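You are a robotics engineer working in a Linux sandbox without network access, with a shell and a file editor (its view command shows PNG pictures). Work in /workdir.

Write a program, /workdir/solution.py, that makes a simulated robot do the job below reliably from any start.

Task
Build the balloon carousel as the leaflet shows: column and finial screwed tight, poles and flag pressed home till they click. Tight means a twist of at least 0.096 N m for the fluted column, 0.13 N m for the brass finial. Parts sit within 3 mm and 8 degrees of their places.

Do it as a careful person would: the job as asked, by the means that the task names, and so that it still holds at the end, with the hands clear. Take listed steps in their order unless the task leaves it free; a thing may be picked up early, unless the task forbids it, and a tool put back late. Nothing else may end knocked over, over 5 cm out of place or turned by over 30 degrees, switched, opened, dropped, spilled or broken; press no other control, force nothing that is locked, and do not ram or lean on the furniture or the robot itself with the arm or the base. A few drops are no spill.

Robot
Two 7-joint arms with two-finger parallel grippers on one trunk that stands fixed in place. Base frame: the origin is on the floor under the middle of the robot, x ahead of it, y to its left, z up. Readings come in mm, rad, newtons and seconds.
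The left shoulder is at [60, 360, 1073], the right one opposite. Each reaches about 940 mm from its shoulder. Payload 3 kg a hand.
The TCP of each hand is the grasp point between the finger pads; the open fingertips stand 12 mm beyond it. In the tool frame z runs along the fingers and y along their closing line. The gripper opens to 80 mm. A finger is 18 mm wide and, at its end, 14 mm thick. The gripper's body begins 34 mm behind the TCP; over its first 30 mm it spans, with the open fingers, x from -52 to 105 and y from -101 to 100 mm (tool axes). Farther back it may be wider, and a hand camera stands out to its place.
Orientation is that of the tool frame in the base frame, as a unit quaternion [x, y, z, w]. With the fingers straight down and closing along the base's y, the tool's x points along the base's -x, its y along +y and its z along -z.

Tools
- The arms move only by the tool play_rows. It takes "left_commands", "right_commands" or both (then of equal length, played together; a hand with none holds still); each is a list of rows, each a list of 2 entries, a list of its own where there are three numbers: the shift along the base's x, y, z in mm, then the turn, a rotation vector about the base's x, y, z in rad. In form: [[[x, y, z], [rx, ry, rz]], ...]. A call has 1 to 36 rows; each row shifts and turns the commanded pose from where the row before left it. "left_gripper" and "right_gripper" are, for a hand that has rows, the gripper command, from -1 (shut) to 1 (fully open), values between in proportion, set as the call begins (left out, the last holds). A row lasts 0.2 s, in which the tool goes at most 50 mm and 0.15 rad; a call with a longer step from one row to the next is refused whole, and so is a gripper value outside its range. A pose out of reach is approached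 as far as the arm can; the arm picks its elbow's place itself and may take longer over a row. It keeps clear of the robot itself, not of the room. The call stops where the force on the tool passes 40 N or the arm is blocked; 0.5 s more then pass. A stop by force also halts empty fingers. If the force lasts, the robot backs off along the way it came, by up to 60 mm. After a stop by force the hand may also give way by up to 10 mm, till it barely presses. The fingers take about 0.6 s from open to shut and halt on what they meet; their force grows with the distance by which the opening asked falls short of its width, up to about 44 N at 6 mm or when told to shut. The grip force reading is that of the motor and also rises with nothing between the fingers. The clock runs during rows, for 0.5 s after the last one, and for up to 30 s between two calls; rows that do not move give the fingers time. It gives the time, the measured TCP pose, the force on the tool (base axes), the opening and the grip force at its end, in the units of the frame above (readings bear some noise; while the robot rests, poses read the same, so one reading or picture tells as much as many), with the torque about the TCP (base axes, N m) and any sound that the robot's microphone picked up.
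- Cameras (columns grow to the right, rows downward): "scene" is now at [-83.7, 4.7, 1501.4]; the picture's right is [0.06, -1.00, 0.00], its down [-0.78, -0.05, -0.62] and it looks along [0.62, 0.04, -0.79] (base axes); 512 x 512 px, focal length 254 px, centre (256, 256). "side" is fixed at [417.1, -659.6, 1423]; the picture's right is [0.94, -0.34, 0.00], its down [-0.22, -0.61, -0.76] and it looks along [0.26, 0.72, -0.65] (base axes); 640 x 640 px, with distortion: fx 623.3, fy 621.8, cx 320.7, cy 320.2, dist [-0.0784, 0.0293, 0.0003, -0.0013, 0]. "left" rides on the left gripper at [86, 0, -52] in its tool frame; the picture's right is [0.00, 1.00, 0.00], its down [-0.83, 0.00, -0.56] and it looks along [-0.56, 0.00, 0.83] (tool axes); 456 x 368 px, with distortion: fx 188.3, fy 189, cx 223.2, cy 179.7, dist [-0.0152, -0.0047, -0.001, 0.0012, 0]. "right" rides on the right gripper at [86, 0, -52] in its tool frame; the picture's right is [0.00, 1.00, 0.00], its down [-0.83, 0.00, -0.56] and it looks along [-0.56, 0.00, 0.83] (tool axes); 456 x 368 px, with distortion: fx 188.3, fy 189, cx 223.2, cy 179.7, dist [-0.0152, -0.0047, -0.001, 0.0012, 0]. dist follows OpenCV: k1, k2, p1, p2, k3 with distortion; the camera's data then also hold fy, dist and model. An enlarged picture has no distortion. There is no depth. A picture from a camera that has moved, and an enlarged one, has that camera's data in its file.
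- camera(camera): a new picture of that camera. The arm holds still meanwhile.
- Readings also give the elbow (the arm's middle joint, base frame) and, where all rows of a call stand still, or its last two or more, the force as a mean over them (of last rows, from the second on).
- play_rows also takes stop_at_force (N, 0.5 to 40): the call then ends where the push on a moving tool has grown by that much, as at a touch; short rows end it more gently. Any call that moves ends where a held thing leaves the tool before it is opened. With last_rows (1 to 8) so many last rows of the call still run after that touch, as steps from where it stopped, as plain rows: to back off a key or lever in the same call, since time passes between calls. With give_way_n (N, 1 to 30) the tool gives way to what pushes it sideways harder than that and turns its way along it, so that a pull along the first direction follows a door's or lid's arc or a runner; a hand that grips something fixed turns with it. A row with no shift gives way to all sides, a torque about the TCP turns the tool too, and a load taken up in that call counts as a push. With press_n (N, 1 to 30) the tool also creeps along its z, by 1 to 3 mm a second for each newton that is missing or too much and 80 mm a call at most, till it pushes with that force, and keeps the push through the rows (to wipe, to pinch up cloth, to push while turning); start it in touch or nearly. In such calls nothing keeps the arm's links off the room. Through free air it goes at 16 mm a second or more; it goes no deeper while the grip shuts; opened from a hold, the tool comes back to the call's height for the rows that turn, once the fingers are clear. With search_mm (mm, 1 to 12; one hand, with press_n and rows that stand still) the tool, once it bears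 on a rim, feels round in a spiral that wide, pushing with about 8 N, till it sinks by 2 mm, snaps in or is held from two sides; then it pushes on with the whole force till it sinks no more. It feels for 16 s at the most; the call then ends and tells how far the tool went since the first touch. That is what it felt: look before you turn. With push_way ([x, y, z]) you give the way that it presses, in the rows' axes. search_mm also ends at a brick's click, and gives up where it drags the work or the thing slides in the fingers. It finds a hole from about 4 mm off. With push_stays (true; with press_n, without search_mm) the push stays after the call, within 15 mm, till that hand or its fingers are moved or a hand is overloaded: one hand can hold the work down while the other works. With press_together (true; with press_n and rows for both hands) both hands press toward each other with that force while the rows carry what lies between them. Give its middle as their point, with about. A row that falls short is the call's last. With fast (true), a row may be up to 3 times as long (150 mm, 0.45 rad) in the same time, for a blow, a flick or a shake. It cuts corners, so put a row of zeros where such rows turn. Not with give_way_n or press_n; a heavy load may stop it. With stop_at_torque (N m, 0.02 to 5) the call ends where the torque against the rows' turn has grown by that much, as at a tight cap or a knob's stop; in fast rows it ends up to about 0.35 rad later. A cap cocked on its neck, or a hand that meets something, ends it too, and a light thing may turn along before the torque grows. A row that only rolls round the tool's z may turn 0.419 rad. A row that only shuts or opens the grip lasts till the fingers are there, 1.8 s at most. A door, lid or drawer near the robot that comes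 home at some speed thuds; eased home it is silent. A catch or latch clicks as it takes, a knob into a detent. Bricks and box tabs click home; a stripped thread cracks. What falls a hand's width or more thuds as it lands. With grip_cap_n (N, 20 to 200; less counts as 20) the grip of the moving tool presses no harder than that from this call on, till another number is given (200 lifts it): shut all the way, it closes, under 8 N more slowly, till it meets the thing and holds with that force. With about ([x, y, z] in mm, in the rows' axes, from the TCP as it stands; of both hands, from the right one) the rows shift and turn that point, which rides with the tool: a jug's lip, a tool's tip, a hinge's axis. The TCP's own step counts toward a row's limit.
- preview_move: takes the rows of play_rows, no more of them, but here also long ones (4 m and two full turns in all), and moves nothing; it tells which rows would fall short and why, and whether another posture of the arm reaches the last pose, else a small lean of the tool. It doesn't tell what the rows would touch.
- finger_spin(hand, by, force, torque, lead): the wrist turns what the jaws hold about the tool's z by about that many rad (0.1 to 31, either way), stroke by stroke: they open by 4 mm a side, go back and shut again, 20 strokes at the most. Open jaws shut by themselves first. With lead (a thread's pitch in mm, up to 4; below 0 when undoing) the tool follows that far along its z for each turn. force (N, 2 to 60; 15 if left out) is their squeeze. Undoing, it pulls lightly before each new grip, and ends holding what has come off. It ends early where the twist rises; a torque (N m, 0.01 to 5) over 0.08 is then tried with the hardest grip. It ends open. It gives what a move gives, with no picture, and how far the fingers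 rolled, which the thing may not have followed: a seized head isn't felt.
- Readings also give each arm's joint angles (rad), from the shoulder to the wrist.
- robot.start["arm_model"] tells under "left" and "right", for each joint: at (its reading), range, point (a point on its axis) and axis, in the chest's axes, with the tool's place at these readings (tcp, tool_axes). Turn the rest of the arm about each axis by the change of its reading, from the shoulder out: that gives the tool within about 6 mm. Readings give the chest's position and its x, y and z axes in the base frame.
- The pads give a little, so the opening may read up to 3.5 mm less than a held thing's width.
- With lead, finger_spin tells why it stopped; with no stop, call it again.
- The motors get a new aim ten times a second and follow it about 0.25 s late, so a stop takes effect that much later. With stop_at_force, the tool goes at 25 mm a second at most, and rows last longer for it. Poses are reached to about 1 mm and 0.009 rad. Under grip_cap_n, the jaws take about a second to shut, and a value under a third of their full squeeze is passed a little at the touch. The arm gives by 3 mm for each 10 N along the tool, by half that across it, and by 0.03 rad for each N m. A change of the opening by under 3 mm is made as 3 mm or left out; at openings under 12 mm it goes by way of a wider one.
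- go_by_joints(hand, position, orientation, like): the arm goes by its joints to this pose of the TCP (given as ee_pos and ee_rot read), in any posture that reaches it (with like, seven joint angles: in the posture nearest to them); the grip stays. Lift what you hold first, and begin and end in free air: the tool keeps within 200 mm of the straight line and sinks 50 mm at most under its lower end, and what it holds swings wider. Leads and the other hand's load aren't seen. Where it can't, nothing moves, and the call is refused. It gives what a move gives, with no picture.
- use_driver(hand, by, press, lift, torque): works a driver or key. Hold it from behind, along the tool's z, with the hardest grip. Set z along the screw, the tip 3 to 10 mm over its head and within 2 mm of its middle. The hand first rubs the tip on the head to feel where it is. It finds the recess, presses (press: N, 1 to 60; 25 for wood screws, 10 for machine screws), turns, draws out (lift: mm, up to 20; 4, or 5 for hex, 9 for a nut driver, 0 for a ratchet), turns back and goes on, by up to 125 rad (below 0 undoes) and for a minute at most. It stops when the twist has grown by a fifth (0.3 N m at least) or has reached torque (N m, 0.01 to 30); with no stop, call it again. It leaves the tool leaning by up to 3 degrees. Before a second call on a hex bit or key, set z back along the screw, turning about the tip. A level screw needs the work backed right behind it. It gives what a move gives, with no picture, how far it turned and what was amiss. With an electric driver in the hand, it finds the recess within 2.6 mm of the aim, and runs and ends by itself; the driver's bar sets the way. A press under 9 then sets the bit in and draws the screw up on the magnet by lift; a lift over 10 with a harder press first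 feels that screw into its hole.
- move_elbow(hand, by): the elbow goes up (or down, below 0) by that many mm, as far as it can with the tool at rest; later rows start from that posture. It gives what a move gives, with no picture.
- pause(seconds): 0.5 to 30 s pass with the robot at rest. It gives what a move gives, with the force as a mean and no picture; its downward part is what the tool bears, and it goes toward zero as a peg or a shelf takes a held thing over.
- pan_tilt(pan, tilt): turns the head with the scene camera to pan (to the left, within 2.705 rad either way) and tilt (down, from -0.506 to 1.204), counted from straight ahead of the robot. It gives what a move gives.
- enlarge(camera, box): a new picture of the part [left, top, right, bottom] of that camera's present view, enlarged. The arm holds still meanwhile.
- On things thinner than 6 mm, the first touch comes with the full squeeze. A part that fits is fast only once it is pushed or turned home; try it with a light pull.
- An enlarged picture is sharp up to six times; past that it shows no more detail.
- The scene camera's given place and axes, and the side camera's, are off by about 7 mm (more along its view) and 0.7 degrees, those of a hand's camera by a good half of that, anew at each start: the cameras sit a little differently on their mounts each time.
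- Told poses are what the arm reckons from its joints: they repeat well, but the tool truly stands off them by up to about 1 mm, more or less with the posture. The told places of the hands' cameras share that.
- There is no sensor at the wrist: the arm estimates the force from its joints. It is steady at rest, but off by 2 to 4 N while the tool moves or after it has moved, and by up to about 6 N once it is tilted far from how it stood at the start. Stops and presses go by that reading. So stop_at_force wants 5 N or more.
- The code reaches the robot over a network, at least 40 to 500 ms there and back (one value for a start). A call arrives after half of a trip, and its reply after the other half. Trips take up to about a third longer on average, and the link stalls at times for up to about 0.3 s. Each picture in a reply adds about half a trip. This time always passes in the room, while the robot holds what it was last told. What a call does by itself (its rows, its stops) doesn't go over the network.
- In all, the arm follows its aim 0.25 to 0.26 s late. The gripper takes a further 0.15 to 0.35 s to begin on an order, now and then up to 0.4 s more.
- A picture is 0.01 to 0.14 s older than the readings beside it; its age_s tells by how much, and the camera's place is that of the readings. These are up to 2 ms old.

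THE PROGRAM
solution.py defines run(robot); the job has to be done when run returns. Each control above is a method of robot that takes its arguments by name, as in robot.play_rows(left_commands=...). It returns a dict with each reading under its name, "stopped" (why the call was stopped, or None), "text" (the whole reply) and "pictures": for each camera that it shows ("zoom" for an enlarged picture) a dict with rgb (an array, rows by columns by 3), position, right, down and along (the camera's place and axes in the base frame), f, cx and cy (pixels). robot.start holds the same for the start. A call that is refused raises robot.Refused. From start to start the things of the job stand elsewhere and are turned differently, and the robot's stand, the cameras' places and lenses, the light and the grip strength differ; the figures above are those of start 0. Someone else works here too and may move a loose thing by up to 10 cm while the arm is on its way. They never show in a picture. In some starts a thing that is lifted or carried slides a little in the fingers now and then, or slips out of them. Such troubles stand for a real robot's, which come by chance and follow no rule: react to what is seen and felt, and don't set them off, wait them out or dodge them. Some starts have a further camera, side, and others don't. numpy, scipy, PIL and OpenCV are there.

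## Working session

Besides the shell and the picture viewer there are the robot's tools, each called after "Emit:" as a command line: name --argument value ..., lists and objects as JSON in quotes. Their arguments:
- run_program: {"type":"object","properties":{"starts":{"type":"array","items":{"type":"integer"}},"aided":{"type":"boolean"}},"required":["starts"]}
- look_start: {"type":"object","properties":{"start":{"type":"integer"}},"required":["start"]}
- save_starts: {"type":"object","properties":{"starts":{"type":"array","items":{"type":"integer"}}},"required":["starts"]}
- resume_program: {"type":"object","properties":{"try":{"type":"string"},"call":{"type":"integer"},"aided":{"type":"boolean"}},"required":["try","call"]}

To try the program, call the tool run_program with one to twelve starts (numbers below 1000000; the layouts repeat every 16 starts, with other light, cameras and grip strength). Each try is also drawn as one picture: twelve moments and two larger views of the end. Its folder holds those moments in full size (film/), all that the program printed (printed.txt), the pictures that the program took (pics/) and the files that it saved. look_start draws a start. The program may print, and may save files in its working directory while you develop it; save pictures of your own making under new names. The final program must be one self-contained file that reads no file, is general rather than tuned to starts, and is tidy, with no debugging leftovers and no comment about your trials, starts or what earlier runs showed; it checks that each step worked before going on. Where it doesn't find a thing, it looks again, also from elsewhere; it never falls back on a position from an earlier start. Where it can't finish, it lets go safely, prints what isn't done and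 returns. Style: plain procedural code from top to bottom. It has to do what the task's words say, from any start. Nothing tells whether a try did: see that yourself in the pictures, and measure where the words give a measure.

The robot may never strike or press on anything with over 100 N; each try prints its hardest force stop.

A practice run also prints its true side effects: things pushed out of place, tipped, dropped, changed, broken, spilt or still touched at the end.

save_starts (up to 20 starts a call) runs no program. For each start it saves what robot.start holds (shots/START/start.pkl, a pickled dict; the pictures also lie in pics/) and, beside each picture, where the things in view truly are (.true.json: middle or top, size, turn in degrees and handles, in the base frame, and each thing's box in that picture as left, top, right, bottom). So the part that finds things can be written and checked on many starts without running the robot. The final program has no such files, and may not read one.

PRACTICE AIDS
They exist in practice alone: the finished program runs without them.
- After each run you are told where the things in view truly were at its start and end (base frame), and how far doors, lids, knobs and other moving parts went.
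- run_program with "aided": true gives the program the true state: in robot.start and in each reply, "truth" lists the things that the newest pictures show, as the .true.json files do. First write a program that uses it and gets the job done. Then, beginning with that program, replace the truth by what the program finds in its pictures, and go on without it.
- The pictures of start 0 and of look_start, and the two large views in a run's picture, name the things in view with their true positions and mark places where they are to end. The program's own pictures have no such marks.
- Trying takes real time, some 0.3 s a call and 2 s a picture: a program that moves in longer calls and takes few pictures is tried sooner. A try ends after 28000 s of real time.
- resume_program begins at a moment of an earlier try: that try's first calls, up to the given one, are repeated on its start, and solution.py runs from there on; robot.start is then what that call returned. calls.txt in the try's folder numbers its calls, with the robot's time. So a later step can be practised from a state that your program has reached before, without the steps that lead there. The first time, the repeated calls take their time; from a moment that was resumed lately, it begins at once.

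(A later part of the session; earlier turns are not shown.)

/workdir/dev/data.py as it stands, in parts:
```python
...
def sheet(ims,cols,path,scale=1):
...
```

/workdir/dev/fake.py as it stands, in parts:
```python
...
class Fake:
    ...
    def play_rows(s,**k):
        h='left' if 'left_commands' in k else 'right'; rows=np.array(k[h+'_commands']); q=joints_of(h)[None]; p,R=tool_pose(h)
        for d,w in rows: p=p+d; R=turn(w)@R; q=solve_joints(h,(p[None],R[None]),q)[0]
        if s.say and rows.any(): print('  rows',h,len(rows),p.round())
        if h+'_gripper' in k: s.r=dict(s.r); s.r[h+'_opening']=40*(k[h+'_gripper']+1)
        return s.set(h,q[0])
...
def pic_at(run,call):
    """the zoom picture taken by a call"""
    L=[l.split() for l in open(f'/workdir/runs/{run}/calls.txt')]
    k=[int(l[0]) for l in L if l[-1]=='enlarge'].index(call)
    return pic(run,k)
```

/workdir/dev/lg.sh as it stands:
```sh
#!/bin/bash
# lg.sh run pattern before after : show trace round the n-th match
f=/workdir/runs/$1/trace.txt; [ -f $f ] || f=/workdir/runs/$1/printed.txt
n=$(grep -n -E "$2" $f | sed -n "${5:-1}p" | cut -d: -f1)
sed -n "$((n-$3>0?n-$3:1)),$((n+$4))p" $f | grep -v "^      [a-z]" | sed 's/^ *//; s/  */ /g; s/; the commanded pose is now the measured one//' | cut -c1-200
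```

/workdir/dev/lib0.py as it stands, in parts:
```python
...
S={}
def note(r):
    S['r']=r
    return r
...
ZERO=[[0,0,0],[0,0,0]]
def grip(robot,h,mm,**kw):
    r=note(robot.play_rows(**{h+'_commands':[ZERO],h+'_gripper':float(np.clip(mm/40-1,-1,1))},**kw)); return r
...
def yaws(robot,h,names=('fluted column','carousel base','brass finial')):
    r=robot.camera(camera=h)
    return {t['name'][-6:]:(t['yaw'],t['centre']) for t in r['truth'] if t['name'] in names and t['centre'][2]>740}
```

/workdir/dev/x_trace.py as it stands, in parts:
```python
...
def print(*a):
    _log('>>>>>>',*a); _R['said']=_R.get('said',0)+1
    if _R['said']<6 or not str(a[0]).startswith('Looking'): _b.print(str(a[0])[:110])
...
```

View /tmp/a.png

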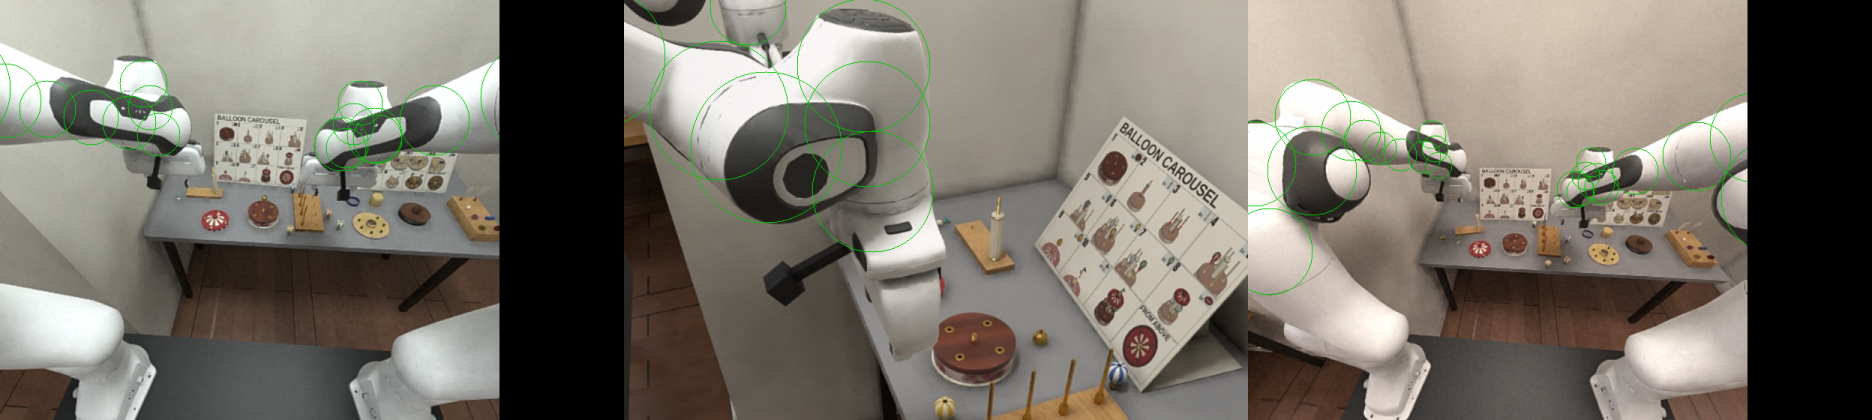

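```bash
cd /workdir && dev/lg.sh 024_start48 "Looking" 12 0 1 | grep -v "fit \[1\] \(base\|canopy\)"; echo; grep -n Looking runs/024_start58/printed.txt | head -4;  dev/lg.sh 024_start58 "finial is not in its" 12 0 1 | grep -v "fit \[1\] \(base\|canopy\)"; echo; grep -n Looking runs/024_start51/printed.txt | head; dev/lg.sh 024_start51 "fit_part finial" 0 110 1 | grep -v "fit \[1\] \(base\|canopy\)\|look_at_base"
```

```text
598 320 look_at_load -> 0.70 <[-20.8 0.7 28.5] h-82 t144.5><[693.1 30.1 889.4] h53 t0.9>
598 321 look_at_base right -> None <[710.5 -11. 720.4] h23 t0.0>
598 322 fit [1] pole <[693. 31.2 751.4] h-127 t0.0> [1] [6] reaches=(1.50,1,0.60,0.40) -> (<[693.8 30.7 751.4] h-127 t0.0>,0.66) 
598 322 look_at_tip right pole 3 -> [693.83 30.74 873.38] 
598 322 look_at_seat [ 0. 46. 60.] -> [693.83 30.74 780.38] 
610 327 lower right 68.31 6 -> 0.51 z [693.7 30.8 844.2] F [2.2, 2.2, 2.3] op 29.8 clicks 0
614 330 look_at_base right 0.00 -> None <[710.8 -11. 720.4] h23 t0.0>
614 331 fit [1] balloon <[692.7 31. 780.4] h53 t0.0> [1] [6] pivot=0 -> (<[693. 30.8 784.8] h53 t1.2>,0.88) 
614 331 inspect right balloon blue 3 -> ! ?KeyError('balloon blue')
614 331 fit_part balloon blue -> ! 
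Looking again, as the balloon blue is not in its place.

232:Looking again, as the finial is not in its place.
248:Looking again, as the finial is not to be seen.
264:Looking again, as the finial is not to be seen.
280:Looking again, as the finial is not to be seen.
663 423 look_at_load -> 0.78 <[-8.5 0.2 14.2] h47 t144.4><[655.6 -81.8 918.2] h178 t1.2>
663 424 look_at_base left -> None <[656.6 -81.8 719.7] h-92 t0.0>
663 425 fit [1] column <[656.6 -81.8 761.7] h178 t0.0> [1] [6] reaches=(1.50,1,0.60,0.40) -> (<[656.6 -81.8 761.7] h178 t0.0>,0.00) 
663 425 look_at_tip left column -> [656.59 -81.83 900.73] 
663 425 look_at_seat [ 0. 0. 172.] -> [656.59 -81.83 891.73] 
671 431 lower left 14.72 6 -> 8.12 z [657.2 -80.7 914.9] F [-1.6, 0.8, -0.4] op 23.9 clicks 0
674 434 look_at_base left 0.00 -> None <[656.2 -81.9 719.7] h-92 t0.0>
674 435 fit [1] finial <[655.7 -81.4 899.8] h179 t0.0> [1] [6] pivot=0 -> (<[655.9 -81.4 899.7] h179 t0.2>,0.74) 
674 435 inspect left finial 7.30 -> ! ?KeyError('finial')
674 435 fit_part finial -> ! 
Looking again, as the finial is not in its place.

270:Looking again, as the flag is not in its place.
846 475 fit_part finial -> None 
854 480 locate [2] flag -> 5.38 <[867.7 317. 723.8] h-118 t91.4>
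854 480 look_closely flag -> None 
859 483 locate [1] flag -> 1.20 <[867.7 317. 723.7] h-119 t89.3>
866 489 lower left 37.74 -> 1.34 z [857.2 322.4 733.5] F [-0.2, 0.9, 3.6] op 27.4 clicks 0
*** play_rows ['stopped in row 1 (left hand): the force on the tool passed its limit at 40 N (the readings are from after the stop)']
867 490 pick_up flag {..} -> True left w 12.2 slant 78 <[-9.6 -0. 11.9] h-87 t102.3>
878 496 carry {..} -> 21 
878 497 look_at_load -> 0.27 <[-9.6 -0. 11.9] h-87 t102.3><[661.1 74.4 958.2] h-25 t0.5>
878 499 fit [1] finial <[660.5 70.6 890. ] h-175 t0.0> [1] [6] reaches=(1.50,1,0.60,0.40) -> (<[660.5 70.4 890. ] h-175 t0.1>,0.78) 
878 499 look_at_tip left finial -> [660.52 70.43 919.04] 
878 499 look_at_seat [ 0. 0. 193.] -> [660.52 70.43 910.98] 
882 504 look_at_load -> 0.24 <[-9.6 -0. 11.9] h-87 t102.3><[659.6 71.1 959.3] h-25 t0.3>
882 506 fit [1] finial <[660.3 70.2 889.5] h-175 t0.0> [1] [6] reaches=(1.50,1,0.60,0.40) -> (<[660.2 70.3 889.6] h-175 t0.1>,0.71) 
882 506 look_at_tip left finial -> [660.16 70.34 918.56] 
882 506 look_at_seat [ 0. 0. 193.] -> [660.16 70.34 910.5 ] 
887 510 lower left 11.33 6 -> 0.43 z [662.4 79.4 923.3] F [3.4, 0.9, 1.8] op 12.6 clicks 0
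890 514 fit [1] flag <[659.4 70.5 904.4] h-26 t0.0> [1] [6] pivot=0 -> (<[659.5 70.4 904.4] h-27 t0.5>,0.29) 
890 514 inspect left flag 6 -> ! ?KeyError('flag')
890 514 fit_part flag -> ! 
Looking again, as the flag is not in its place.
916 544 take_stock 1 -> None 
927 549 locate [2] flag -> 2.16 <[867.4 316.8 724. ] h-119 t90.7>
927 549 look_closely flag -> None 
932 553 locate [1] flag -> 2.01 <[869.4 316.5 724. ] h-119 t90.2>
940 559 lower left 37.69 -> 1.29 z [858.4 322. 734.9] F [2.6, -0.6, 5.5] op 26.3 clicks 0
941 560 pick_up flag {..} -> True left w 12.2 slant -56 <[ 4.1 0. 16. ] h98 t124.2>
953 565 carry {..} -> 21 
953 566 look_at_load -> 0.78 <[ 2.7 -0.3 16.6] h98 t124.2><[660.6 72.4 958. ] h-26 t0.6>
953 568 fit [1] finial <[659.9 69.8 890.2] h-175 t0.0> [1] [6] reaches=(1.50,1,0.60,0.40) -> (<[660. 70.2 890.3] h-175 t0.0>,0.80) 
953 568 look_at_tip left finial -> [659.97 70.17 919.3 ] 
953 568 look_at_seat [ 0. 0. 193.] -> [659.97 70.17 911.23] 
959 573 lower left 11.59 6 -> 2.69 z [662.3 81.5 926. ] F [1.9, -0.9, 6.3] op 12.2 clicks 0
962 577 fit [1] flag <[659.7 70.8 912.5] h-26 t0.0> [1] [6] pivot=0 -> (<[659.8 70.7 912.7] h-34 t0.6>,0.81) 
962 577 inspect left flag 6 -> 1.50 <[ 0. 0. 194.5] h-54 t0.0> over 1.5
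969 583 fit [1] flag <[660.5 72.7 911.1] h-34 t0.0> [1] [6] pivot=0 -> (<[660.8 72.8 910.9] h-36 t0.2>,0.77) 
969 583 inspect left flag 6 -> 1.27 <[ 0. 0. 194.3] h-56 t0.0> over 1.3
969 584 fit [1] flag <[660.6 73. 910.9] h-36 t0.0> [1] [6] reaches=(1.50,1,0.60,0.40) -> (<[660.7 72.9 910.9] h-36 t0.0>,0.77) 
969 584 look_at_tip left flag -> [660.68 72.92 946.85] 
976 589 lower left 47.50 -> 0.20 z [660.7 73. 925.5] F [1.1, 0.1, 1.1] op 27.4 clicks 0
979 593 come_down_on flag [-0.58 2.56] 0.15 -> left 
*** play_rows ['heard: snap']
984 596 press left 20 -> None z [660.7 72.9 924.2] F [-8.5, 5.0, 19.9] op 12.6 clicks 1
*** play_rows ['heard: pop']
988 600 fit [1] flag <[660.8 73. 911.4] h-25 t0.0> [1] [6] pivot=0 -> (<[661. 73. 911.3] h-26 t0.3>,0.71) 
988 600 inspect left flag 6 -> 1.68 <[ 0. 0. 194.7] h-46 t0.0> over 1.7
988 600 fit_part flag -> None 
The carousel is built.
real 1772 cpu 83
```

```bash
cd /workdir && cat > /tmp/t3.py <<'EOF'
exec(open('/workdir/dev/fake.py').read())
sheet([pic_at('024_start48',331)['rgb'],pic_at('024_start58',435)['rgb'],pic_at('024_start58',425)['rgb'],pic_at('024_start51',483)['rgb'],pic_at('024_start51',497)['rgb'],pic_at('024_start51',600)['rgb']],3,'/tmp/a.png',0.9)
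EOF
python3 /tmp/t3.py; sed -n 590,602p runs/024_start51/calls.txt | tr '\n' ';'; grep -h -B1 -A3 "press .* 20" runs/024_start5[57]/printed.txt | grep -v "fit \[1\]\|look_at_base" | sed 's/  */ /g' | cut -c1-140 | tail -12
```

```text
590 977.0 s play_rows;591 977.8 s play_rows;592 978.5 s play_rows;593 979.4 s play_rows;594 980.5 s play_rows;595 981.5 s play_rows;596 984.5 s play_rows;597 986.6 s play_rows;598 988.4 s play_rows;599 988.5 s enlarge;600 988.7 s enlarge;601 989.7 s play_rows;602 991.4 s go_by_joints;--
 *** play_rows ['heard: snap']
 392 202 press right 20 -> None z [660.4 71.9 859.3] F [-6.6, -5.9, 20.9] op 5.5 clicks 1
--
 *** play_rows ['heard: snap']
 438 232 press right 20 -> None z [643.8 8.8 857.4] F [-5.9, -4.8, 19.5] op 5.5 clicks 1
--
 *** play_rows ['heard: snap']
 488 264 press right 20 -> None z [706.4 -8.2 861.3] F [-6.0, -4.0, 18.0] op 5.5 clicks 1
--
 *** play_rows ['heard: snap']
 1257 703 press right 20 -> None z [683. 38.8 925.1] F [-9.0, -4.7, 20.7] op 12.6 clicks 1
```

View /tmp/a.png

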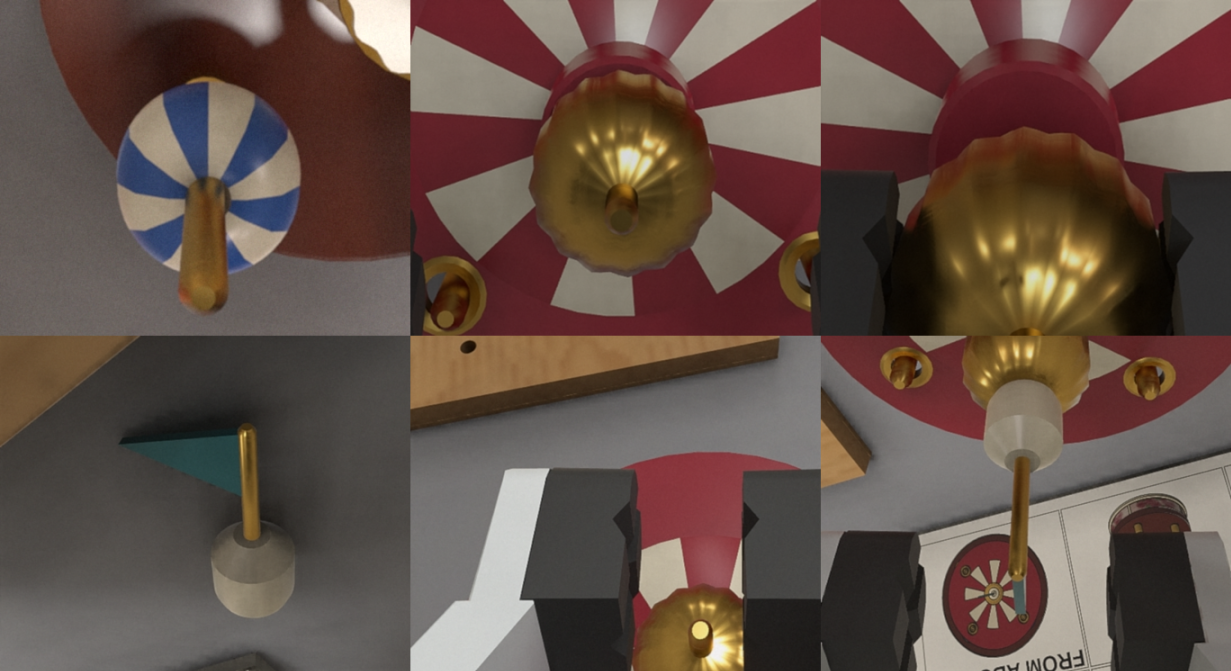

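```bash
cd /workdir && for s in 53 54 55; do echo == $s; grep -n -E "Looking|thud" runs/024_start$s/printed.txt | head -5| cut -c1-150; done; dev/lg.sh 024_start53 "slipped" 5 0 1; grep -A14 "take_stock 1" runs/024_start53/printed.txt | grep "pole\|base" | head -5; grep -A14 "take_stock 3" runs/024_start53/printed.txt | grep "pole\|base" | head -5; dev/lg.sh 024_start55 "slipped" 5 0 1;  grep -A14 "take_stock 2" runs/024_start55/printed.txt | grep "canopy\|base"; grep -A14 "take_stock 0" runs/024_start55/printed.txt | grep "canopy\|base"
```

```text
== 53
94:Looking again, as the pole 1 does not go in.
127:Looking again, as the pole 1 is not in its place.
148:Looking again, as stopped in row 5 (right hand): the held thing left the tool; the commanded pose is now the measured one.
149:Looking again, as the pole 1 slipped out of the fingers.
187:Looking again, as stopped in row 4 (right hand): the held thing left the tool; the commanded pose is now the measured one.
== 54
139:Looking again, as stopped in row 1 (right hand): the force on the tool passed its limit at 40 N (the readings are from after the stop); the comman
180:Looking again, as stopped in row 1 (right hand): the force on the tool passed its limit at 40 N (the readings are from after the stop); the comman
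216:Looking again, as the pole 4 is not in its place.
253:Looking again, as there is no way to take the pole 4.
290:Looking again, as there is no way to take the pole 4.
== 55
105:Looking again, as the pole 4 is not where it was.
212:Looking again, as stopped in row 1 (left hand): the held thing left the tool; the commanded pose is now the measured one.
213:Looking again, as the canopy slipped out of the fingers.
620 309 lower right 45.00 -> -0.20 z [ 743.5 -173.2 835.8] F [0.0, -2.6, 1.2] op 19.0 clicks 0
622 310 pick_up pole 1 {..} -> True right w 5.5 slant 0 <[ 0. 0. 109.6] h-33 t180.0>
*** play_rows ['stopped in row 5 (right hand): the held thing left the tool']
624 311 fit_part pole 1 -> ! 
Looking again, as stopped in row 5 (right hand): the held thing left the tool.
Looking again, as the pole 1 slipped out of the fingers.
      base <[698.8 -18.9 720.2] h-51 t0.1>
      pole 2 <[ 744.3 -172.8  725.2] h32 t0.1>
      pole 3 <[ 804.1 -173.5  725.7] h-112 t0.0>
      pole 4 <[ 623.7 -170.9  726.4] h98 t0.1>
      base <[699.1 -19.5 718.5] h-51 t0.1>
629 414 pick_up canopy {..} -> True left w 23.2 slant 0 <[ 0. 0. 39.2] h136 t180.0>
*** play_rows ['stopped in row 1 (left hand): the held thing left the tool']
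631 416 carry {..} -> ! 
631 416 fit_part canopy -> ! 
Looking again, as stopped in row 1 (left hand): the held thing left the tool.
Looking again, as the canopy slipped out of the fingers.
      base <[669.7  -9.1 719.1] h82 t0.0>
      canopy <[636.4 176.6 720.3] h29 t0.0>
```

View /workdir/runs/024_start53/film.png

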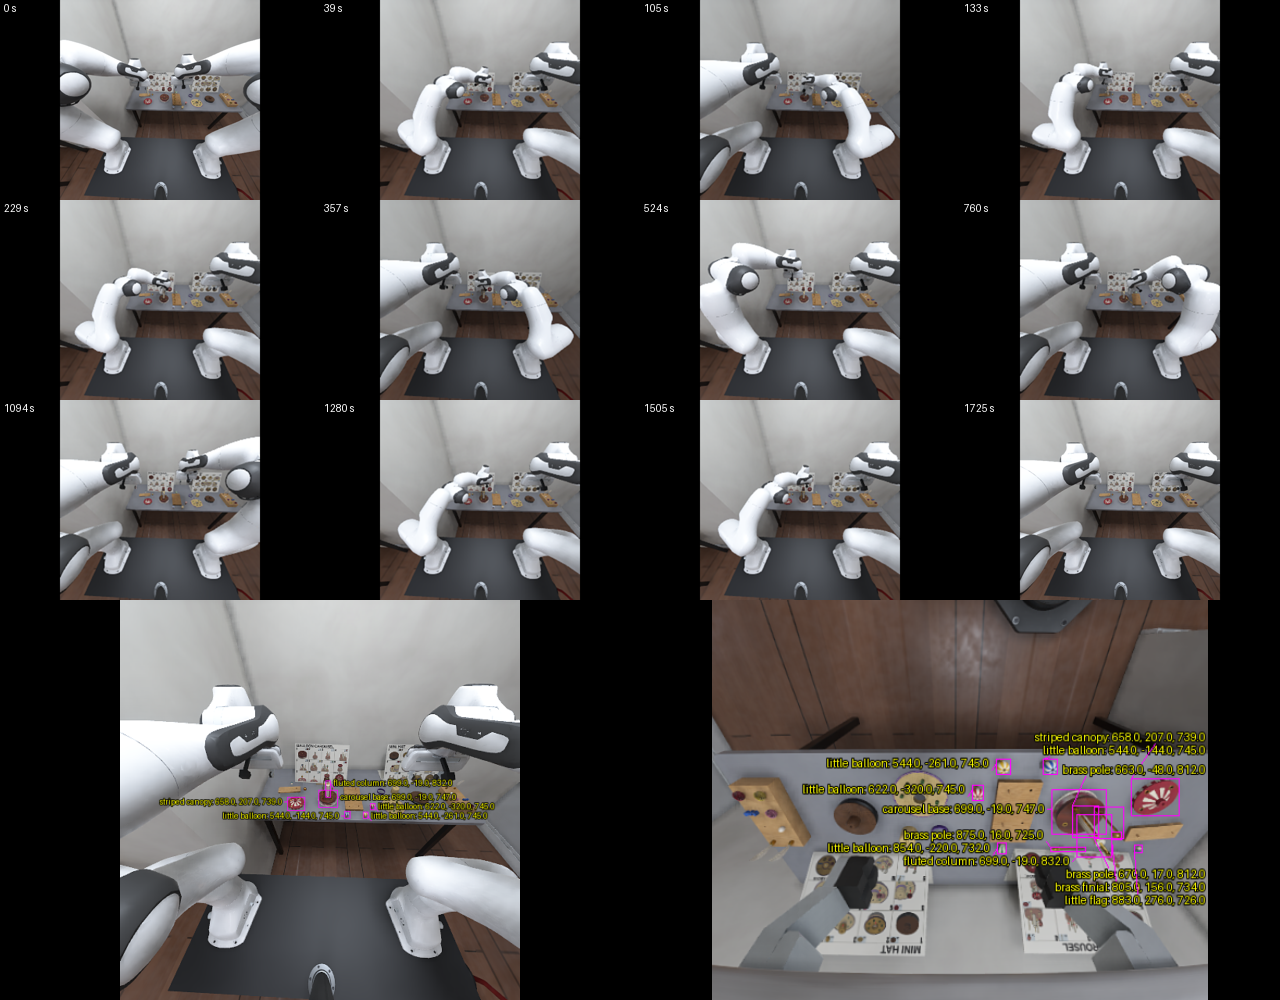

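```bash
cd /workdir && sed -n 128,290p runs/024_start53/printed.txt | grep -v "fit \[1\]\|look_at_base\|^      \(balloon\|canopy\|column\|finial\|flag\|levels\|base\)" | sed 's/^ *//; s/  */ /g' | cut -c1-150 | head -90
```

```text
589 303 take_stock 2 -> None 
pole 1 <[ 744.3 -172.1 726.2] h-162 t0.1>
pole 2 <[ 623.5 -170.5 727.1] h-21 t0.1>
pole 3 <[ 803.7 -173.1 726.4] h-0 t0.1>
pole 4 <[872.6 -45.9 730.6] h157 t93.7>
615 306 locate [1] pole 1 -> 1.43 <[ 743.7 -173. 726. ] h-162 t0.1>
620 309 lower right 45.00 -> -0.20 z [ 743.5 -173.2 835.8] F [0.0, -2.6, 1.2] op 19.0 clicks 0
622 310 pick_up pole 1 {..} -> True right w 5.5 slant 0 <[ 0. 0. 109.6] h-33 t180.0>
*** play_rows ['stopped in row 5 (right hand): the held thing left the tool; the commanded pose is now the measured one']
624 311 fit_part pole 1 -> ! 
Looking again, as stopped in row 5 (right hand): the held thing left the tool; the commanded pose is now the measured one.
Looking again, as the pole 1 slipped out of the fingers.
692 349 take_stock 4 -> None 
pole 1 <[ 744. -173.6 726.1] h162 t0.0>
pole 2 <[ 623.7 -170.8 726.7] h-96 t0.0>
pole 3 <[ 803.7 -173.5 726.1] h132 t0.0>
pole 4 <[867.8 -45.3 736.4] h-5 t96.6>
717 352 locate [1] pole 1 -> 0.26 <[ 743.8 -173.6 726. ] h162 t0.1>
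722 354 lower right 44.38 -> -0.02 z [ 743.7 -173.6 836. ] F [0.6, -0.3, -0.1] op 18.7 clicks 0
723 355 pick_up pole 1 {..} -> True right w 5.5 slant 0 <[ 0. -0. 110.2] h32 t180.0>
728 358 carry {..} -> 40 
728 359 look_at_load -> 0.87 <[ -0. 0.2 110. ] h32 t179.4><[734.6 9.9 777.7] h-171 t0.6>
728 360 look_at_seat [ 0. 46. 31.] -> [735.07 9.02 750.06] 
735 365 lower right 16.65 6 -> 2.75 z [735.4 8.6 861.3] F [-0.1, -0.4, 5.6] op 5.5 clicks 0
*** play_rows ['heard: snap']
738 366 press right 20 -> None z [737. 10.8 859.7] F [-4.3, -1.7, 20.2] op 5.5 clicks 1
742 370 inspect right pole 1 7 -> -1.20 <[ 0. 46. 31.] h-120 t0.0> over 0.0
742 370 fit_part pole 1 -> None 
750 375 locate [1] pole 2 -> 0.77 <[ 623.6 -170.7 725.9] h-96 t0.1>
755 378 lower right 44.88 -> -0.82 z [ 623.9 -170.8 835.1] F [-0.4, -2.1, 1.7] op 18.5 clicks 1
756 379 pick_up pole 2 {..} -> True right w 5.5 slant 0 <[ 0. -0. 109.3] h-54 t180.0>
*** play_rows ['stopped in row 4 (right hand): the held thing left the tool; the commanded pose is now the measured one']
760 381 carry {..} -> ! 
760 381 fit_part pole 2 -> ! 
Looking again, as stopped in row 4 (right hand): the held thing left the tool; the commanded pose is now the measured one.
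Looking again, as the pole 2 slipped out of the fingers.
789 411 take_stock 6 -> None 
pole 1 <[735. 9. 749.6] h-171 t0.1>
pole 2 <[ 804.6 -173.9 725.9] h110 t0.0>
pole 3 <[ 635. -136.5 721.1] h-157 t56.0>
pole 4 <[859.6 -43.4 745.1] h173 t100.9>
832 418 locate [1] pole 2 -> 1.65 <[ 803.1 -173.2 725.8] h110 t0.2>
841 423 lower right 45.22 -> -0.38 z [ 803.4 -173. 835.4] F [0.3, -2.0, 0.7] op 19.0 clicks 1
842 424 pick_up pole 2 {..} -> True right w 5.5 slant 0 <[ 0. -0. 109.5] h175 t180.0>
850 428 carry {..} -> 36 
850 429 look_at_load -> 0.82 <[ 0. -0.2 108.9] h175 t179.4><[670. 15.5 777.4] h129 t0.6>
850 430 look_at_seat [-46. 0. 31.] -> [669.84 16.2 750.16] 
858 436 lower right 16.04 6 -> 2.84 z [669.5 16.7 860.4] F [-0.9, -1.3, 5.1] op 5.5 clicks 0
*** play_rows ['heard: snap']
862 437 press right 20 -> None z [670.1 16.9 859.3] F [-5.0, -3.4, 18.7] op 5.5 clicks 1
865 441 inspect right pole 2 7 -> -0.04 <[-46. 0. 31.] h180 t0.0> over 0.0
865 441 fit_part pole 2 -> None 
878 449 locate [2] pole 3 -> 3.37 <[ 634. -138. 720.5] h-158 t57.6>
878 449 look_closely pole 3 -> None 
884 453 locate [1] pole 3 -> 0.41 <[ 634.2 -138.2 720.8] h-158 t57.5>
890 455 lower right 72.79 -> -0.71 z [ 653.4 -100.2 746.9] F [-0.1, -0.5, 0.2] op 18.5 clicks 1
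892 456 pick_up pole 3 {..} -> True right w 5.2 slant -58 <[42.4 -0.2 26.1] h40 t122.5>
905 464 carry {..} -> 41 
905 465 look_at_load -> 0.78 <[40.7 0.1 27.5] h39 t124.2><[663.9 -46.5 778.3] h-156 t2.4>
905 466 look_at_seat [ 0. -46. 31.] -> [663.61 -47.87 750.15] 
910 471 look_at_load -> 0.68 <[41. 0.3 27.2] h39 t124.2><[663.6 -47.8 777.1] h-156 t0.9>
910 472 look_at_seat [ 0. -46. 31.] -> [663.53 -47.7 750.26] 
915 476 lower right 16.07 6 -> 3.17 z [664.2 -46.5 801.1] F [-0.3, -2.2, 7.8] op 5.2 clicks 0
*** play_rows ['heard: snap']
918 477 press right 20 -> None z [663.7 -46.6 800.1] F [-2.9, -5.3, 18.8] op 5.2 clicks 1
923 481 inspect right pole 3 7 -> 0.45 <[ 0. -46. 31.4] h-105 t0.0> over 0.4
923 481 fit_part pole 3 -> None 
942 492 locate [2] pole 4 -> 3.19 <[861.9 -44.7 743.3] h174 t99.7>
942 492 look_closely pole 4 -> None 
942 492 pick_up pole 4 {..} -> False {}
942 492 pick_up pole 4 {..} (0,-0.40,0.40,-0.80,0.80) -> False {}
942 492 shift_aside pole 4 -> False 
953 500 locate [2] pole 4 -> 7.52 <[866.7 -44.3 737.5] h176 t96.6>
953 500 look_closely pole 4 -> None 
953 500 pick_up pole 4 {..} -> False {}
953 500 pick_up pole 4 {..} (0,-0.40,0.40,-0.80,0.80) -> False {}
953 500 shift_aside pole 4 -> False 
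964 508 locate [2] pole 4 -> 2.97 <[864.6 -44.1 739.7] h175 t98.5>
964 508 look_closely pole 4 -> None 
964 508 pick_up pole 4 {..} -> False {}
964 508 pick_up pole 4 {..} (0,-0.40,0.40,-0.80,0.80) -> False {}
964 508 shift_aside pole 4 -> False 
975 516 locate [2] pole 4 -> 5.00 <[868. -44.7 736.1] h177 t96.0>
975 516 look_closely pole 4 -> None 
975 516 pick_up pole 4 {..} -> False {}
975 516 pick_up pole 4 {..} (0,-0.40,0.40,-0.80,0.80) -> False {}
975 516 shift_aside pole 4 -> False 
975 516 fit_part pole 4 -> ! 
Looking again, as there is no way to take the pole 4.
1008 546 take_stock 7 -> None 
```

```bash
cd /workdir && cat dev/lib0.py > solution.py && cat >> solution.py <<'EOF'
def run(robot):
    note(robot.start); h='left'; out=open('trace.txt','w')
    def say(*a): print(*a,file=out,flush=True)
    def tq(): return S['r'][h+'_ft_torque'][2]
    def yaw():
        y=yaws(robot,h); return {k:v[0] for k,v in y.items()}
    def roll(a,n=1,**k): return note(robot.play_rows(left_commands=[[[0,0,0],[0,0,a/n]]]*n,**k))
    q0=S['r'][h+'_joint angles'][6]; say('start',q0,yaw())
    for i in range(3):
        r=note(robot.finger_spin(hand=h,by=13,force=20,torque=0.1,lead=1.25)); say([l for l in r['text'].split('\n') if 'rolled' in l or 'stopped' in l],r[h+'_joint angles'][6],yaw())
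        if 'rose' in r['text']: break
    d=0.5-r[h+'_joint angles'][6]; roll(d,int(abs(d)/0.14)+1); say('q7',S['r'][h+'_joint angles'][6],S['r'][h+'_ee_pos'])
    for k in range(12):
        a=[0.0,0.1,0.1,0.1,0.15,0.15,0.2,0.2,0.25,0.25,0.3,0.3][k]
        t00=tq(); grip(robot,h,0,grip_cap_n=200); t0=tq(); w=S['r'][h+'_opening']
        roll(-a,3); t1=tq(); note(robot.pause(seconds=0.5)); t2=tq(); note(robot.pause(seconds=0.5)); t2b=tq()
        grip(robot,h,32); t3=tq(); note(robot.pause(seconds=0.5)); t4=tq()
        say(a,'w',w,'open',t00,'shut',t0,'rolled',t1,t2,t2b,'opened',t3,t4,'diff',round(t2b-t4,3),yaw())
    for tor in (0.15,0.2,0.25):
        r=note(robot.finger_spin(hand=h,by=2,force=20,torque=tor,lead=1.25)); say(tor,[l for l in r['text'].split('\n') if 'rolled' in l or 'stopped' in l],r[h+'_joint angles'][6],yaw())
    def st(t): r=S['r']; say(t,r['time'],r[h+'_ee_pos'],r[h+'_force'],r[h+'_opening'])
    for mode in range(3):
        st('before'); grip(robot,h,0); st('shut')
        note(robot.play_rows(left_commands=[ZERO]*12,press_n=20,push_way=[0,0,-1])); st('pressed')
        if mode==0: note(robot.pause(seconds=0.5)); st('pause'); note(robot.play_rows(left_commands=[ZERO])); st('still'); grip(robot,h,36)
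        if mode==1: grip(robot,h,36)
        if mode==2: note(robot.play_rows(left_commands=[[[0,0,-1.5],[0,0,0]]]+[ZERO]*5,left_gripper=-0.1))
        st('opened')
EOF
```

```text
(no output)
```

Emit:
resume_program --try "024_start57" --call 106 --aided true

```text
start 57: the program ran to its end; ended at 432 s after 107 calls; force stops 0; side effects: cr column is still touched; picture: runs/026_start57/film.png
truly, at the start (base frame, mm): carousel base middle [719.0, 69.0, 747.0], turned 179.0 degrees; little balloon middle [861.0, -136.0, 745.0], turned -170.0 degrees; little balloon middle [801.0, -115.0, 745.0], turned -178.0 degrees; little balloon middle [551.0, -74.0, 745.0], turned -172.0 degrees; little balloon middle [687.0, -95.0, 745.0], turned -90.0 degrees; striped canopy middle [615.0, 258.0, 739.0], turned -14.0 degrees; fluted column middle [799.0, 220.0, 803.0], turned -97.0 degrees; brass pole middle [636.0, -203.0, 788.0], turned -98.0 degrees; brass pole middle [695.0, -211.0, 788.0], turned -98.0 degrees; brass pole middle [755.0, -219.0, 788.0], turned -98.0 degrees; brass pole middle [814.0, -227.0, 788.0], turned -98.0 degrees; brass finial middle [694.0, 372.0, 734.0], turned 42.0 degrees; little flag middle [585.0, 100.0, 725.0], turned -124.0 degrees; carousel parts board middle [721.0, -246.0, 738.0], turned -98.0 degrees; peg board middle [805.0, 274.0, 732.0], turned -97.0 degrees; straw hat brim middle [650.0, -480.0, 729.0], turned -78.0 degrees
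truly, at the end (base frame, mm): carousel base middle [690.0, 31.0, 747.0], turned 168.0 degrees; little balloon middle [861.0, -136.0, 745.0], turned -170.0 degrees; little balloon middle [801.0, -115.0, 745.0], turned -178.0 degrees; little balloon middle [551.0, -74.0, 745.0], turned -172.0 degrees; little balloon middle [687.0, -95.0, 745.0], turned -90.0 degrees; striped canopy middle [615.0, 258.0, 739.0], turned -14.0 degrees; fluted column middle [690.0, 30.0, 832.0], turned -118.0 degrees; brass pole middle [636.0, -203.0, 788.0], turned -98.0 degrees; brass pole middle [695.0, -211.0, 788.0], turned -98.0 degrees; brass pole middle [755.0, -219.0, 788.0], turned -98.0 degrees; brass pole middle [814.0, -227.0, 788.0], turned -98.0 degrees; brass finial middle [694.0, 372.0, 734.0], turned 42.0 degrees; little flag middle [585.0, 100.0, 725.0], turned -124.0 degrees; carousel leaflet middle [992.0, 43.0, 853.0], turned -91.0 degrees; peg board middle [806.0, 275.0, 732.0], turned -97.0 degrees; carousel parts board middle [721.0, -246.0, 738.0], turned -98.0 degrees
```

```bash
cd /workdir; cat runs/026*/trace.txt
```

```text
start -1.077 {'l base': 176.0, 'column': -109.0}
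['fingers rolled: 13.003'] -1.396 {'l base': 175.0, 'column': -133.0}
['fingers rolled: 5.725', 'stopped: the twist at the wrist rose to the torque asked for'] 0.059 {'l base': 175.0, 'column': -99.0}
q7 0.466 [688.8, 29.5, 869.9]
0.0 w 22.5 open -0.16 shut -0.14 rolled -0.14 -0.13 -0.12 opened -0.15 -0.15 diff 0.03 {'l base': 175.0, 'column': -99.0}
0.1 w 22.5 open -0.15 shut -0.14 rolled 0.0 -0.01 -0.01 opened -0.13 -0.13 diff 0.12 {'l base': 175.0, 'column': -105.0}
0.1 w 22.5 open -0.13 shut -0.12 rolled 0.0 -0.03 -0.04 opened -0.18 -0.17 diff 0.13 {'l base': 175.0, 'column': -110.0}
0.1 w 22.5 open -0.17 shut -0.17 rolled 0.2 0.18 0.16 opened -0.03 -0.03 diff 0.19 {'l base': 175.0, 'column': -111.0}
0.15 w 22.9 open -0.03 shut -0.02 rolled 0.11 0.06 0.05 opened -0.02 -0.02 diff 0.07 {'l base': 175.0, 'column': -111.0}
0.15 w 22.9 open -0.02 shut -0.02 rolled 0.09 0.06 0.05 opened -0.01 -0.01 diff 0.06 {'l base': 175.0, 'column': -111.0}
0.2 w 22.5 open -0.01 shut 0.01 rolled 0.12 0.08 0.08 opened -0.09 -0.09 diff 0.17 {'l base': 175.0, 'column': -111.0}
0.2 w 22.9 open -0.09 shut -0.09 rolled -0.04 -0.07 -0.08 opened -0.14 -0.13 diff 0.05 {'l base': 175.0, 'column': -111.0}
0.25 w 22.7 open -0.13 shut -0.14 rolled 0.23 0.21 0.14 opened -0.03 -0.03 diff 0.17 {'l base': 174.0, 'column': -111.0}
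0.25 w 22.5 open -0.03 shut -0.02 rolled 0.01 -0.02 -0.02 opened 0.06 0.06 diff -0.08 {'l base': 174.0, 'column': -111.0}
0.3 w 22.9 open 0.06 shut 0.06 rolled 0.19 0.15 0.13 opened -0.05 -0.04 diff 0.17 {'l base': 171.0, 'column': -114.0}
0.3 w 22.5 open -0.04 shut -0.05 rolled 0.02 -0.01 -0.03 opened -0.13 -0.13 diff 0.1 {'l base': 170.0, 'column': -115.0}
0.15 ['fingers rolled: 0.035', 'stopped: the twist at the wrist rose to the torque asked for'] -1.578 {'l base': 170.0, 'column': -113.0}
0.2 ['fingers rolled: 0.035', 'stopped: the twist at the wrist rose to the torque asked for'] -1.641 {'l base': 170.0, 'column': -115.0}
0.25 ['fingers rolled: 0.017', 'stopped: the twist at the wrist rose to the torque asked for'] -1.728 {'l base': 168.0, 'column': -117.0}
before 408.7 [688.8, 30.4, 870.0] [-0.1, -2.0, -0.7] 35.5
shut 410.5 [688.7, 30.5, 870.1] [-0.3, -1.9, -0.9] 22.5
pressed 413.8 [689.0, 30.3, 868.5] [-8.9, 2.2, 19.8] 22.5
pause 415.2 [689.0, 30.3, 868.5] [-8.8, 2.2, 19.9] 22.5
still 416.2 [689.0, 30.3, 868.5] [-8.7, 2.1, 19.7] 22.5
opened 417.9 [689.8, 30.1, 867.8] [0.0, -1.4, -0.1] 35.7
before 417.9 [689.8, 30.1, 867.8] [0.0, -1.4, -0.1] 35.7
shut 419.3 [689.4, 30.6, 868.0] [-2.2, -1.1, -0.5] 22.9
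pressed 422.5 [689.8, 30.5, 866.8] [-8.6, 2.3, 19.4] 22.9
opened 424.8 [689.7, 30.6, 866.8] [-0.1, -2.8, -0.4] 35.7
before 424.8 [689.7, 30.6, 866.8] [-0.1, -2.8, -0.4] 35.7
shut 426.2 [689.6, 30.6, 866.8] [-0.2, -2.7, -0.3] 22.9
pressed 429.4 [689.8, 30.5, 866.7] [-8.7, 2.4, 21.3] 22.9
opened 431.4 [691.0, 29.8, 867.0] [-6.3, 3.6, 22.3] 35.9
```

```bash
cd /workdir && cp -r src /tmp/src_024 && grep -h -A4 "look_at_seat \[  0.   0. 172" runs/024_*/printed.txt | grep "lower" | sed 's/  */ /g' | cut -c1-110; grep -h "inspect .* finial 7.30  ->" runs/024_*/printed.txt | awk '{print $8}' | tr '\n' ' '; echo; grep -h -A4 "look_at_seat \[ 0.  0. 42" runs/024_*/printed.txt | grep "lower" | sed 's/  */ /g' | cut -c1-110; grep -h -A3 "look_at_seat \[  0.   0. 134" runs/024_*/printed.txt | grep "lower" | sed 's/  */ /g' | cut -c1-110; echo; grep -h "look_at_tip" -B1 runs/024_*/printed.txt | grep "fit \[1\] pole" | python3 -c "
import sys,re,numpy as np
for l in sys.stdin:
    m=re.findall(r'<\[([^\]]*)\]',l); a,b=[np.array(x.split(),float) for x in m]; print(round(np.linalg.norm((a-b)[:2]),1),l.split(',')[-1].strip(' )\n'),end=' | ')"
```

```text
 718 425 lower left 14.57 6 -> 6.77 z [676.7 9.1 914.1] F [4.4, 1.1, 2.9] op 24.1 clicks 0
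 632 420 lower left 14.66 6 -> 6.96 z [660.4 73.4 911.2] F [1.9, -2.6, 0.1] op 24.1 clicks 0
 792 464 lower left 14.91 6 -> 6.61 z [709.9 -1.5 911.5] F [0.5, -0.3, -0.2] op 23.8 clicks 0
 741 507 lower left 14.71 6 -> 8.31 z [668.8 -9.4 912.5] F [-0.4, 1.0, -0.4] op 23.6 clicks 0
 730 423 lower left 13.92 6 -> 6.52 z [683. 32.1 913.5] F [-0.3, -2.8, 1.2] op 24.6 clicks 0
 671 431 lower left 14.72 6 -> 8.12 z [657.2 -80.7 914.9] F [-1.6, 0.8, -0.4] op 23.9 clicks 0
6.30 6.05 5.93 6.42 5.97 5.62 5.91 6.15 6.24 6.43 0.20 0.32 0.20 ! 
 140 73 lower left 17.17 6 -> 4.77 z [712.5 -11.4 882.6] F [-4.8, 2.0, 6.7] op 5.1 clicks 0
 131 72 lower left 17.84 6 -> 5.54 z [676.1 10.4 882.7] F [0.8, 2.7, 1.6] op 5.1 clicks 0
 139 88 lower left 17.18 6 -> 4.58 z [661.1 72.5 878.5] F [-1.4, 0.2, 0.4] op 5.2 clicks 0
 155 88 lower left 17.80 6 -> 4.70 z [713.4 -0.1 883. ] F [-1.2, 0.4, -1.0] op 5.1 clicks 0
 157 95 lower left 17.05 6 -> 4.65 z [699.8 -19.4 882.4] F [-1.6, 0.4, -0.1] op 5.2 clicks 0
 148 71 lower left 17.40 6 -> 5.10 z [649.6 38.5 882.5] F [0.5, -1.6, 0.7] op 5.0 clicks 0
 110 73 lower left 17.79 6 -> 5.29 z [667.6 -9.2 881.8] F [-0.1, -0.4, 1.6] op 4.9 clicks 0
 163 92 lower left 18.11 6 -> 4.51 z [687.8 30.7 883. ] F [-6.0, -1.4, 7.5] op 5.2 clicks 0
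 148 90 lower left 17.61 6 -> 4.41 z [657.9 -82.9 882.3] F [-3.1, 2.8, 6.1] op 4.9 clicks 0
 130 73 lower left 17.80 6 -> 4.20 z [624.2 29.4 883.1] F [-0.3, 1.2, -0.6] op 5.2 clicks 0
 658 383 lower left 52.18 6 -> 39.88 z [675.5 8.1 933. ] F [1.4, 1.0, 0.8] op 23.0 clicks 0
 667 392 lower left 52.32 6 -> 39.82 z [675.8 8.4 932.8] F [1.0, 0.4, 1.1] op 23.0 clicks 0
 673 394 lower left 0.50 6 -> 0.50 z [677.2 9.2 893.9] F [0.3, 0.6, 0.9] op 23.0 clicks 0
 601 393 lower left 52.72 6 -> 0.92 z [661.3 73.5 891.2] F [-0.6, 0.6, 2.0] op 23.3 clicks 0
 756 437 lower left 52.44 6 -> 0.54 z [709.8 -2.3 893. ] F [0.8, -0.6, -0.8] op 23.0 clicks 0
 700 472 lower right 52.77 6 -> 1.67 z [670.4 -8.9 891.4] F [-0.9, -0.3, 1.6] op 23.2 clicks 0
 699 402 lower left 52.81 6 -> 0.71 z [682. 32.9 895.1] F [1.5, -0.7, 1.2] op 23.5 clicks 0
 626 397 lower right 52.92 6 -> 2.52 z [655.9 -81.5 896.3] F [-2.0, -0.2, 5.7] op 23.2 clicks 0

0.1 0.90 | 0.7 0.73 | 0.9 0.66 | 0.2 0.92 | 0.1 0.95 | 0.2 0.94 | 0.4 0.92 | 0.4 0.94 | 0.1 0.96 | 0.1 0.98 | 0.3 0.97 | 0.2 0.96 | 0.2 0.90 | 0.1 0.95 | 0.2 0.87 | 0.1 0.95 | 0.0 0.90 | 0.2 0.89 | 0.3 0.96 | 0.2 0.92 | 0.3 0.94 | 0.1 0.94 | 0.1 0.92 | 0.0 0.94 | 0.2 0.95 | 0.1 0.93 | 0.2 0.97 | 0.2 0.98 | 0.3 0.92 | 0.2 0.44 | 0.1 0.44 | 0.2 0.44 | 0.6 0.30 | 0.3 0.26 | 1.4 0.48 | 0.1 0.46 | 0.6 0.46 | 0.0 0.00 | 
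```

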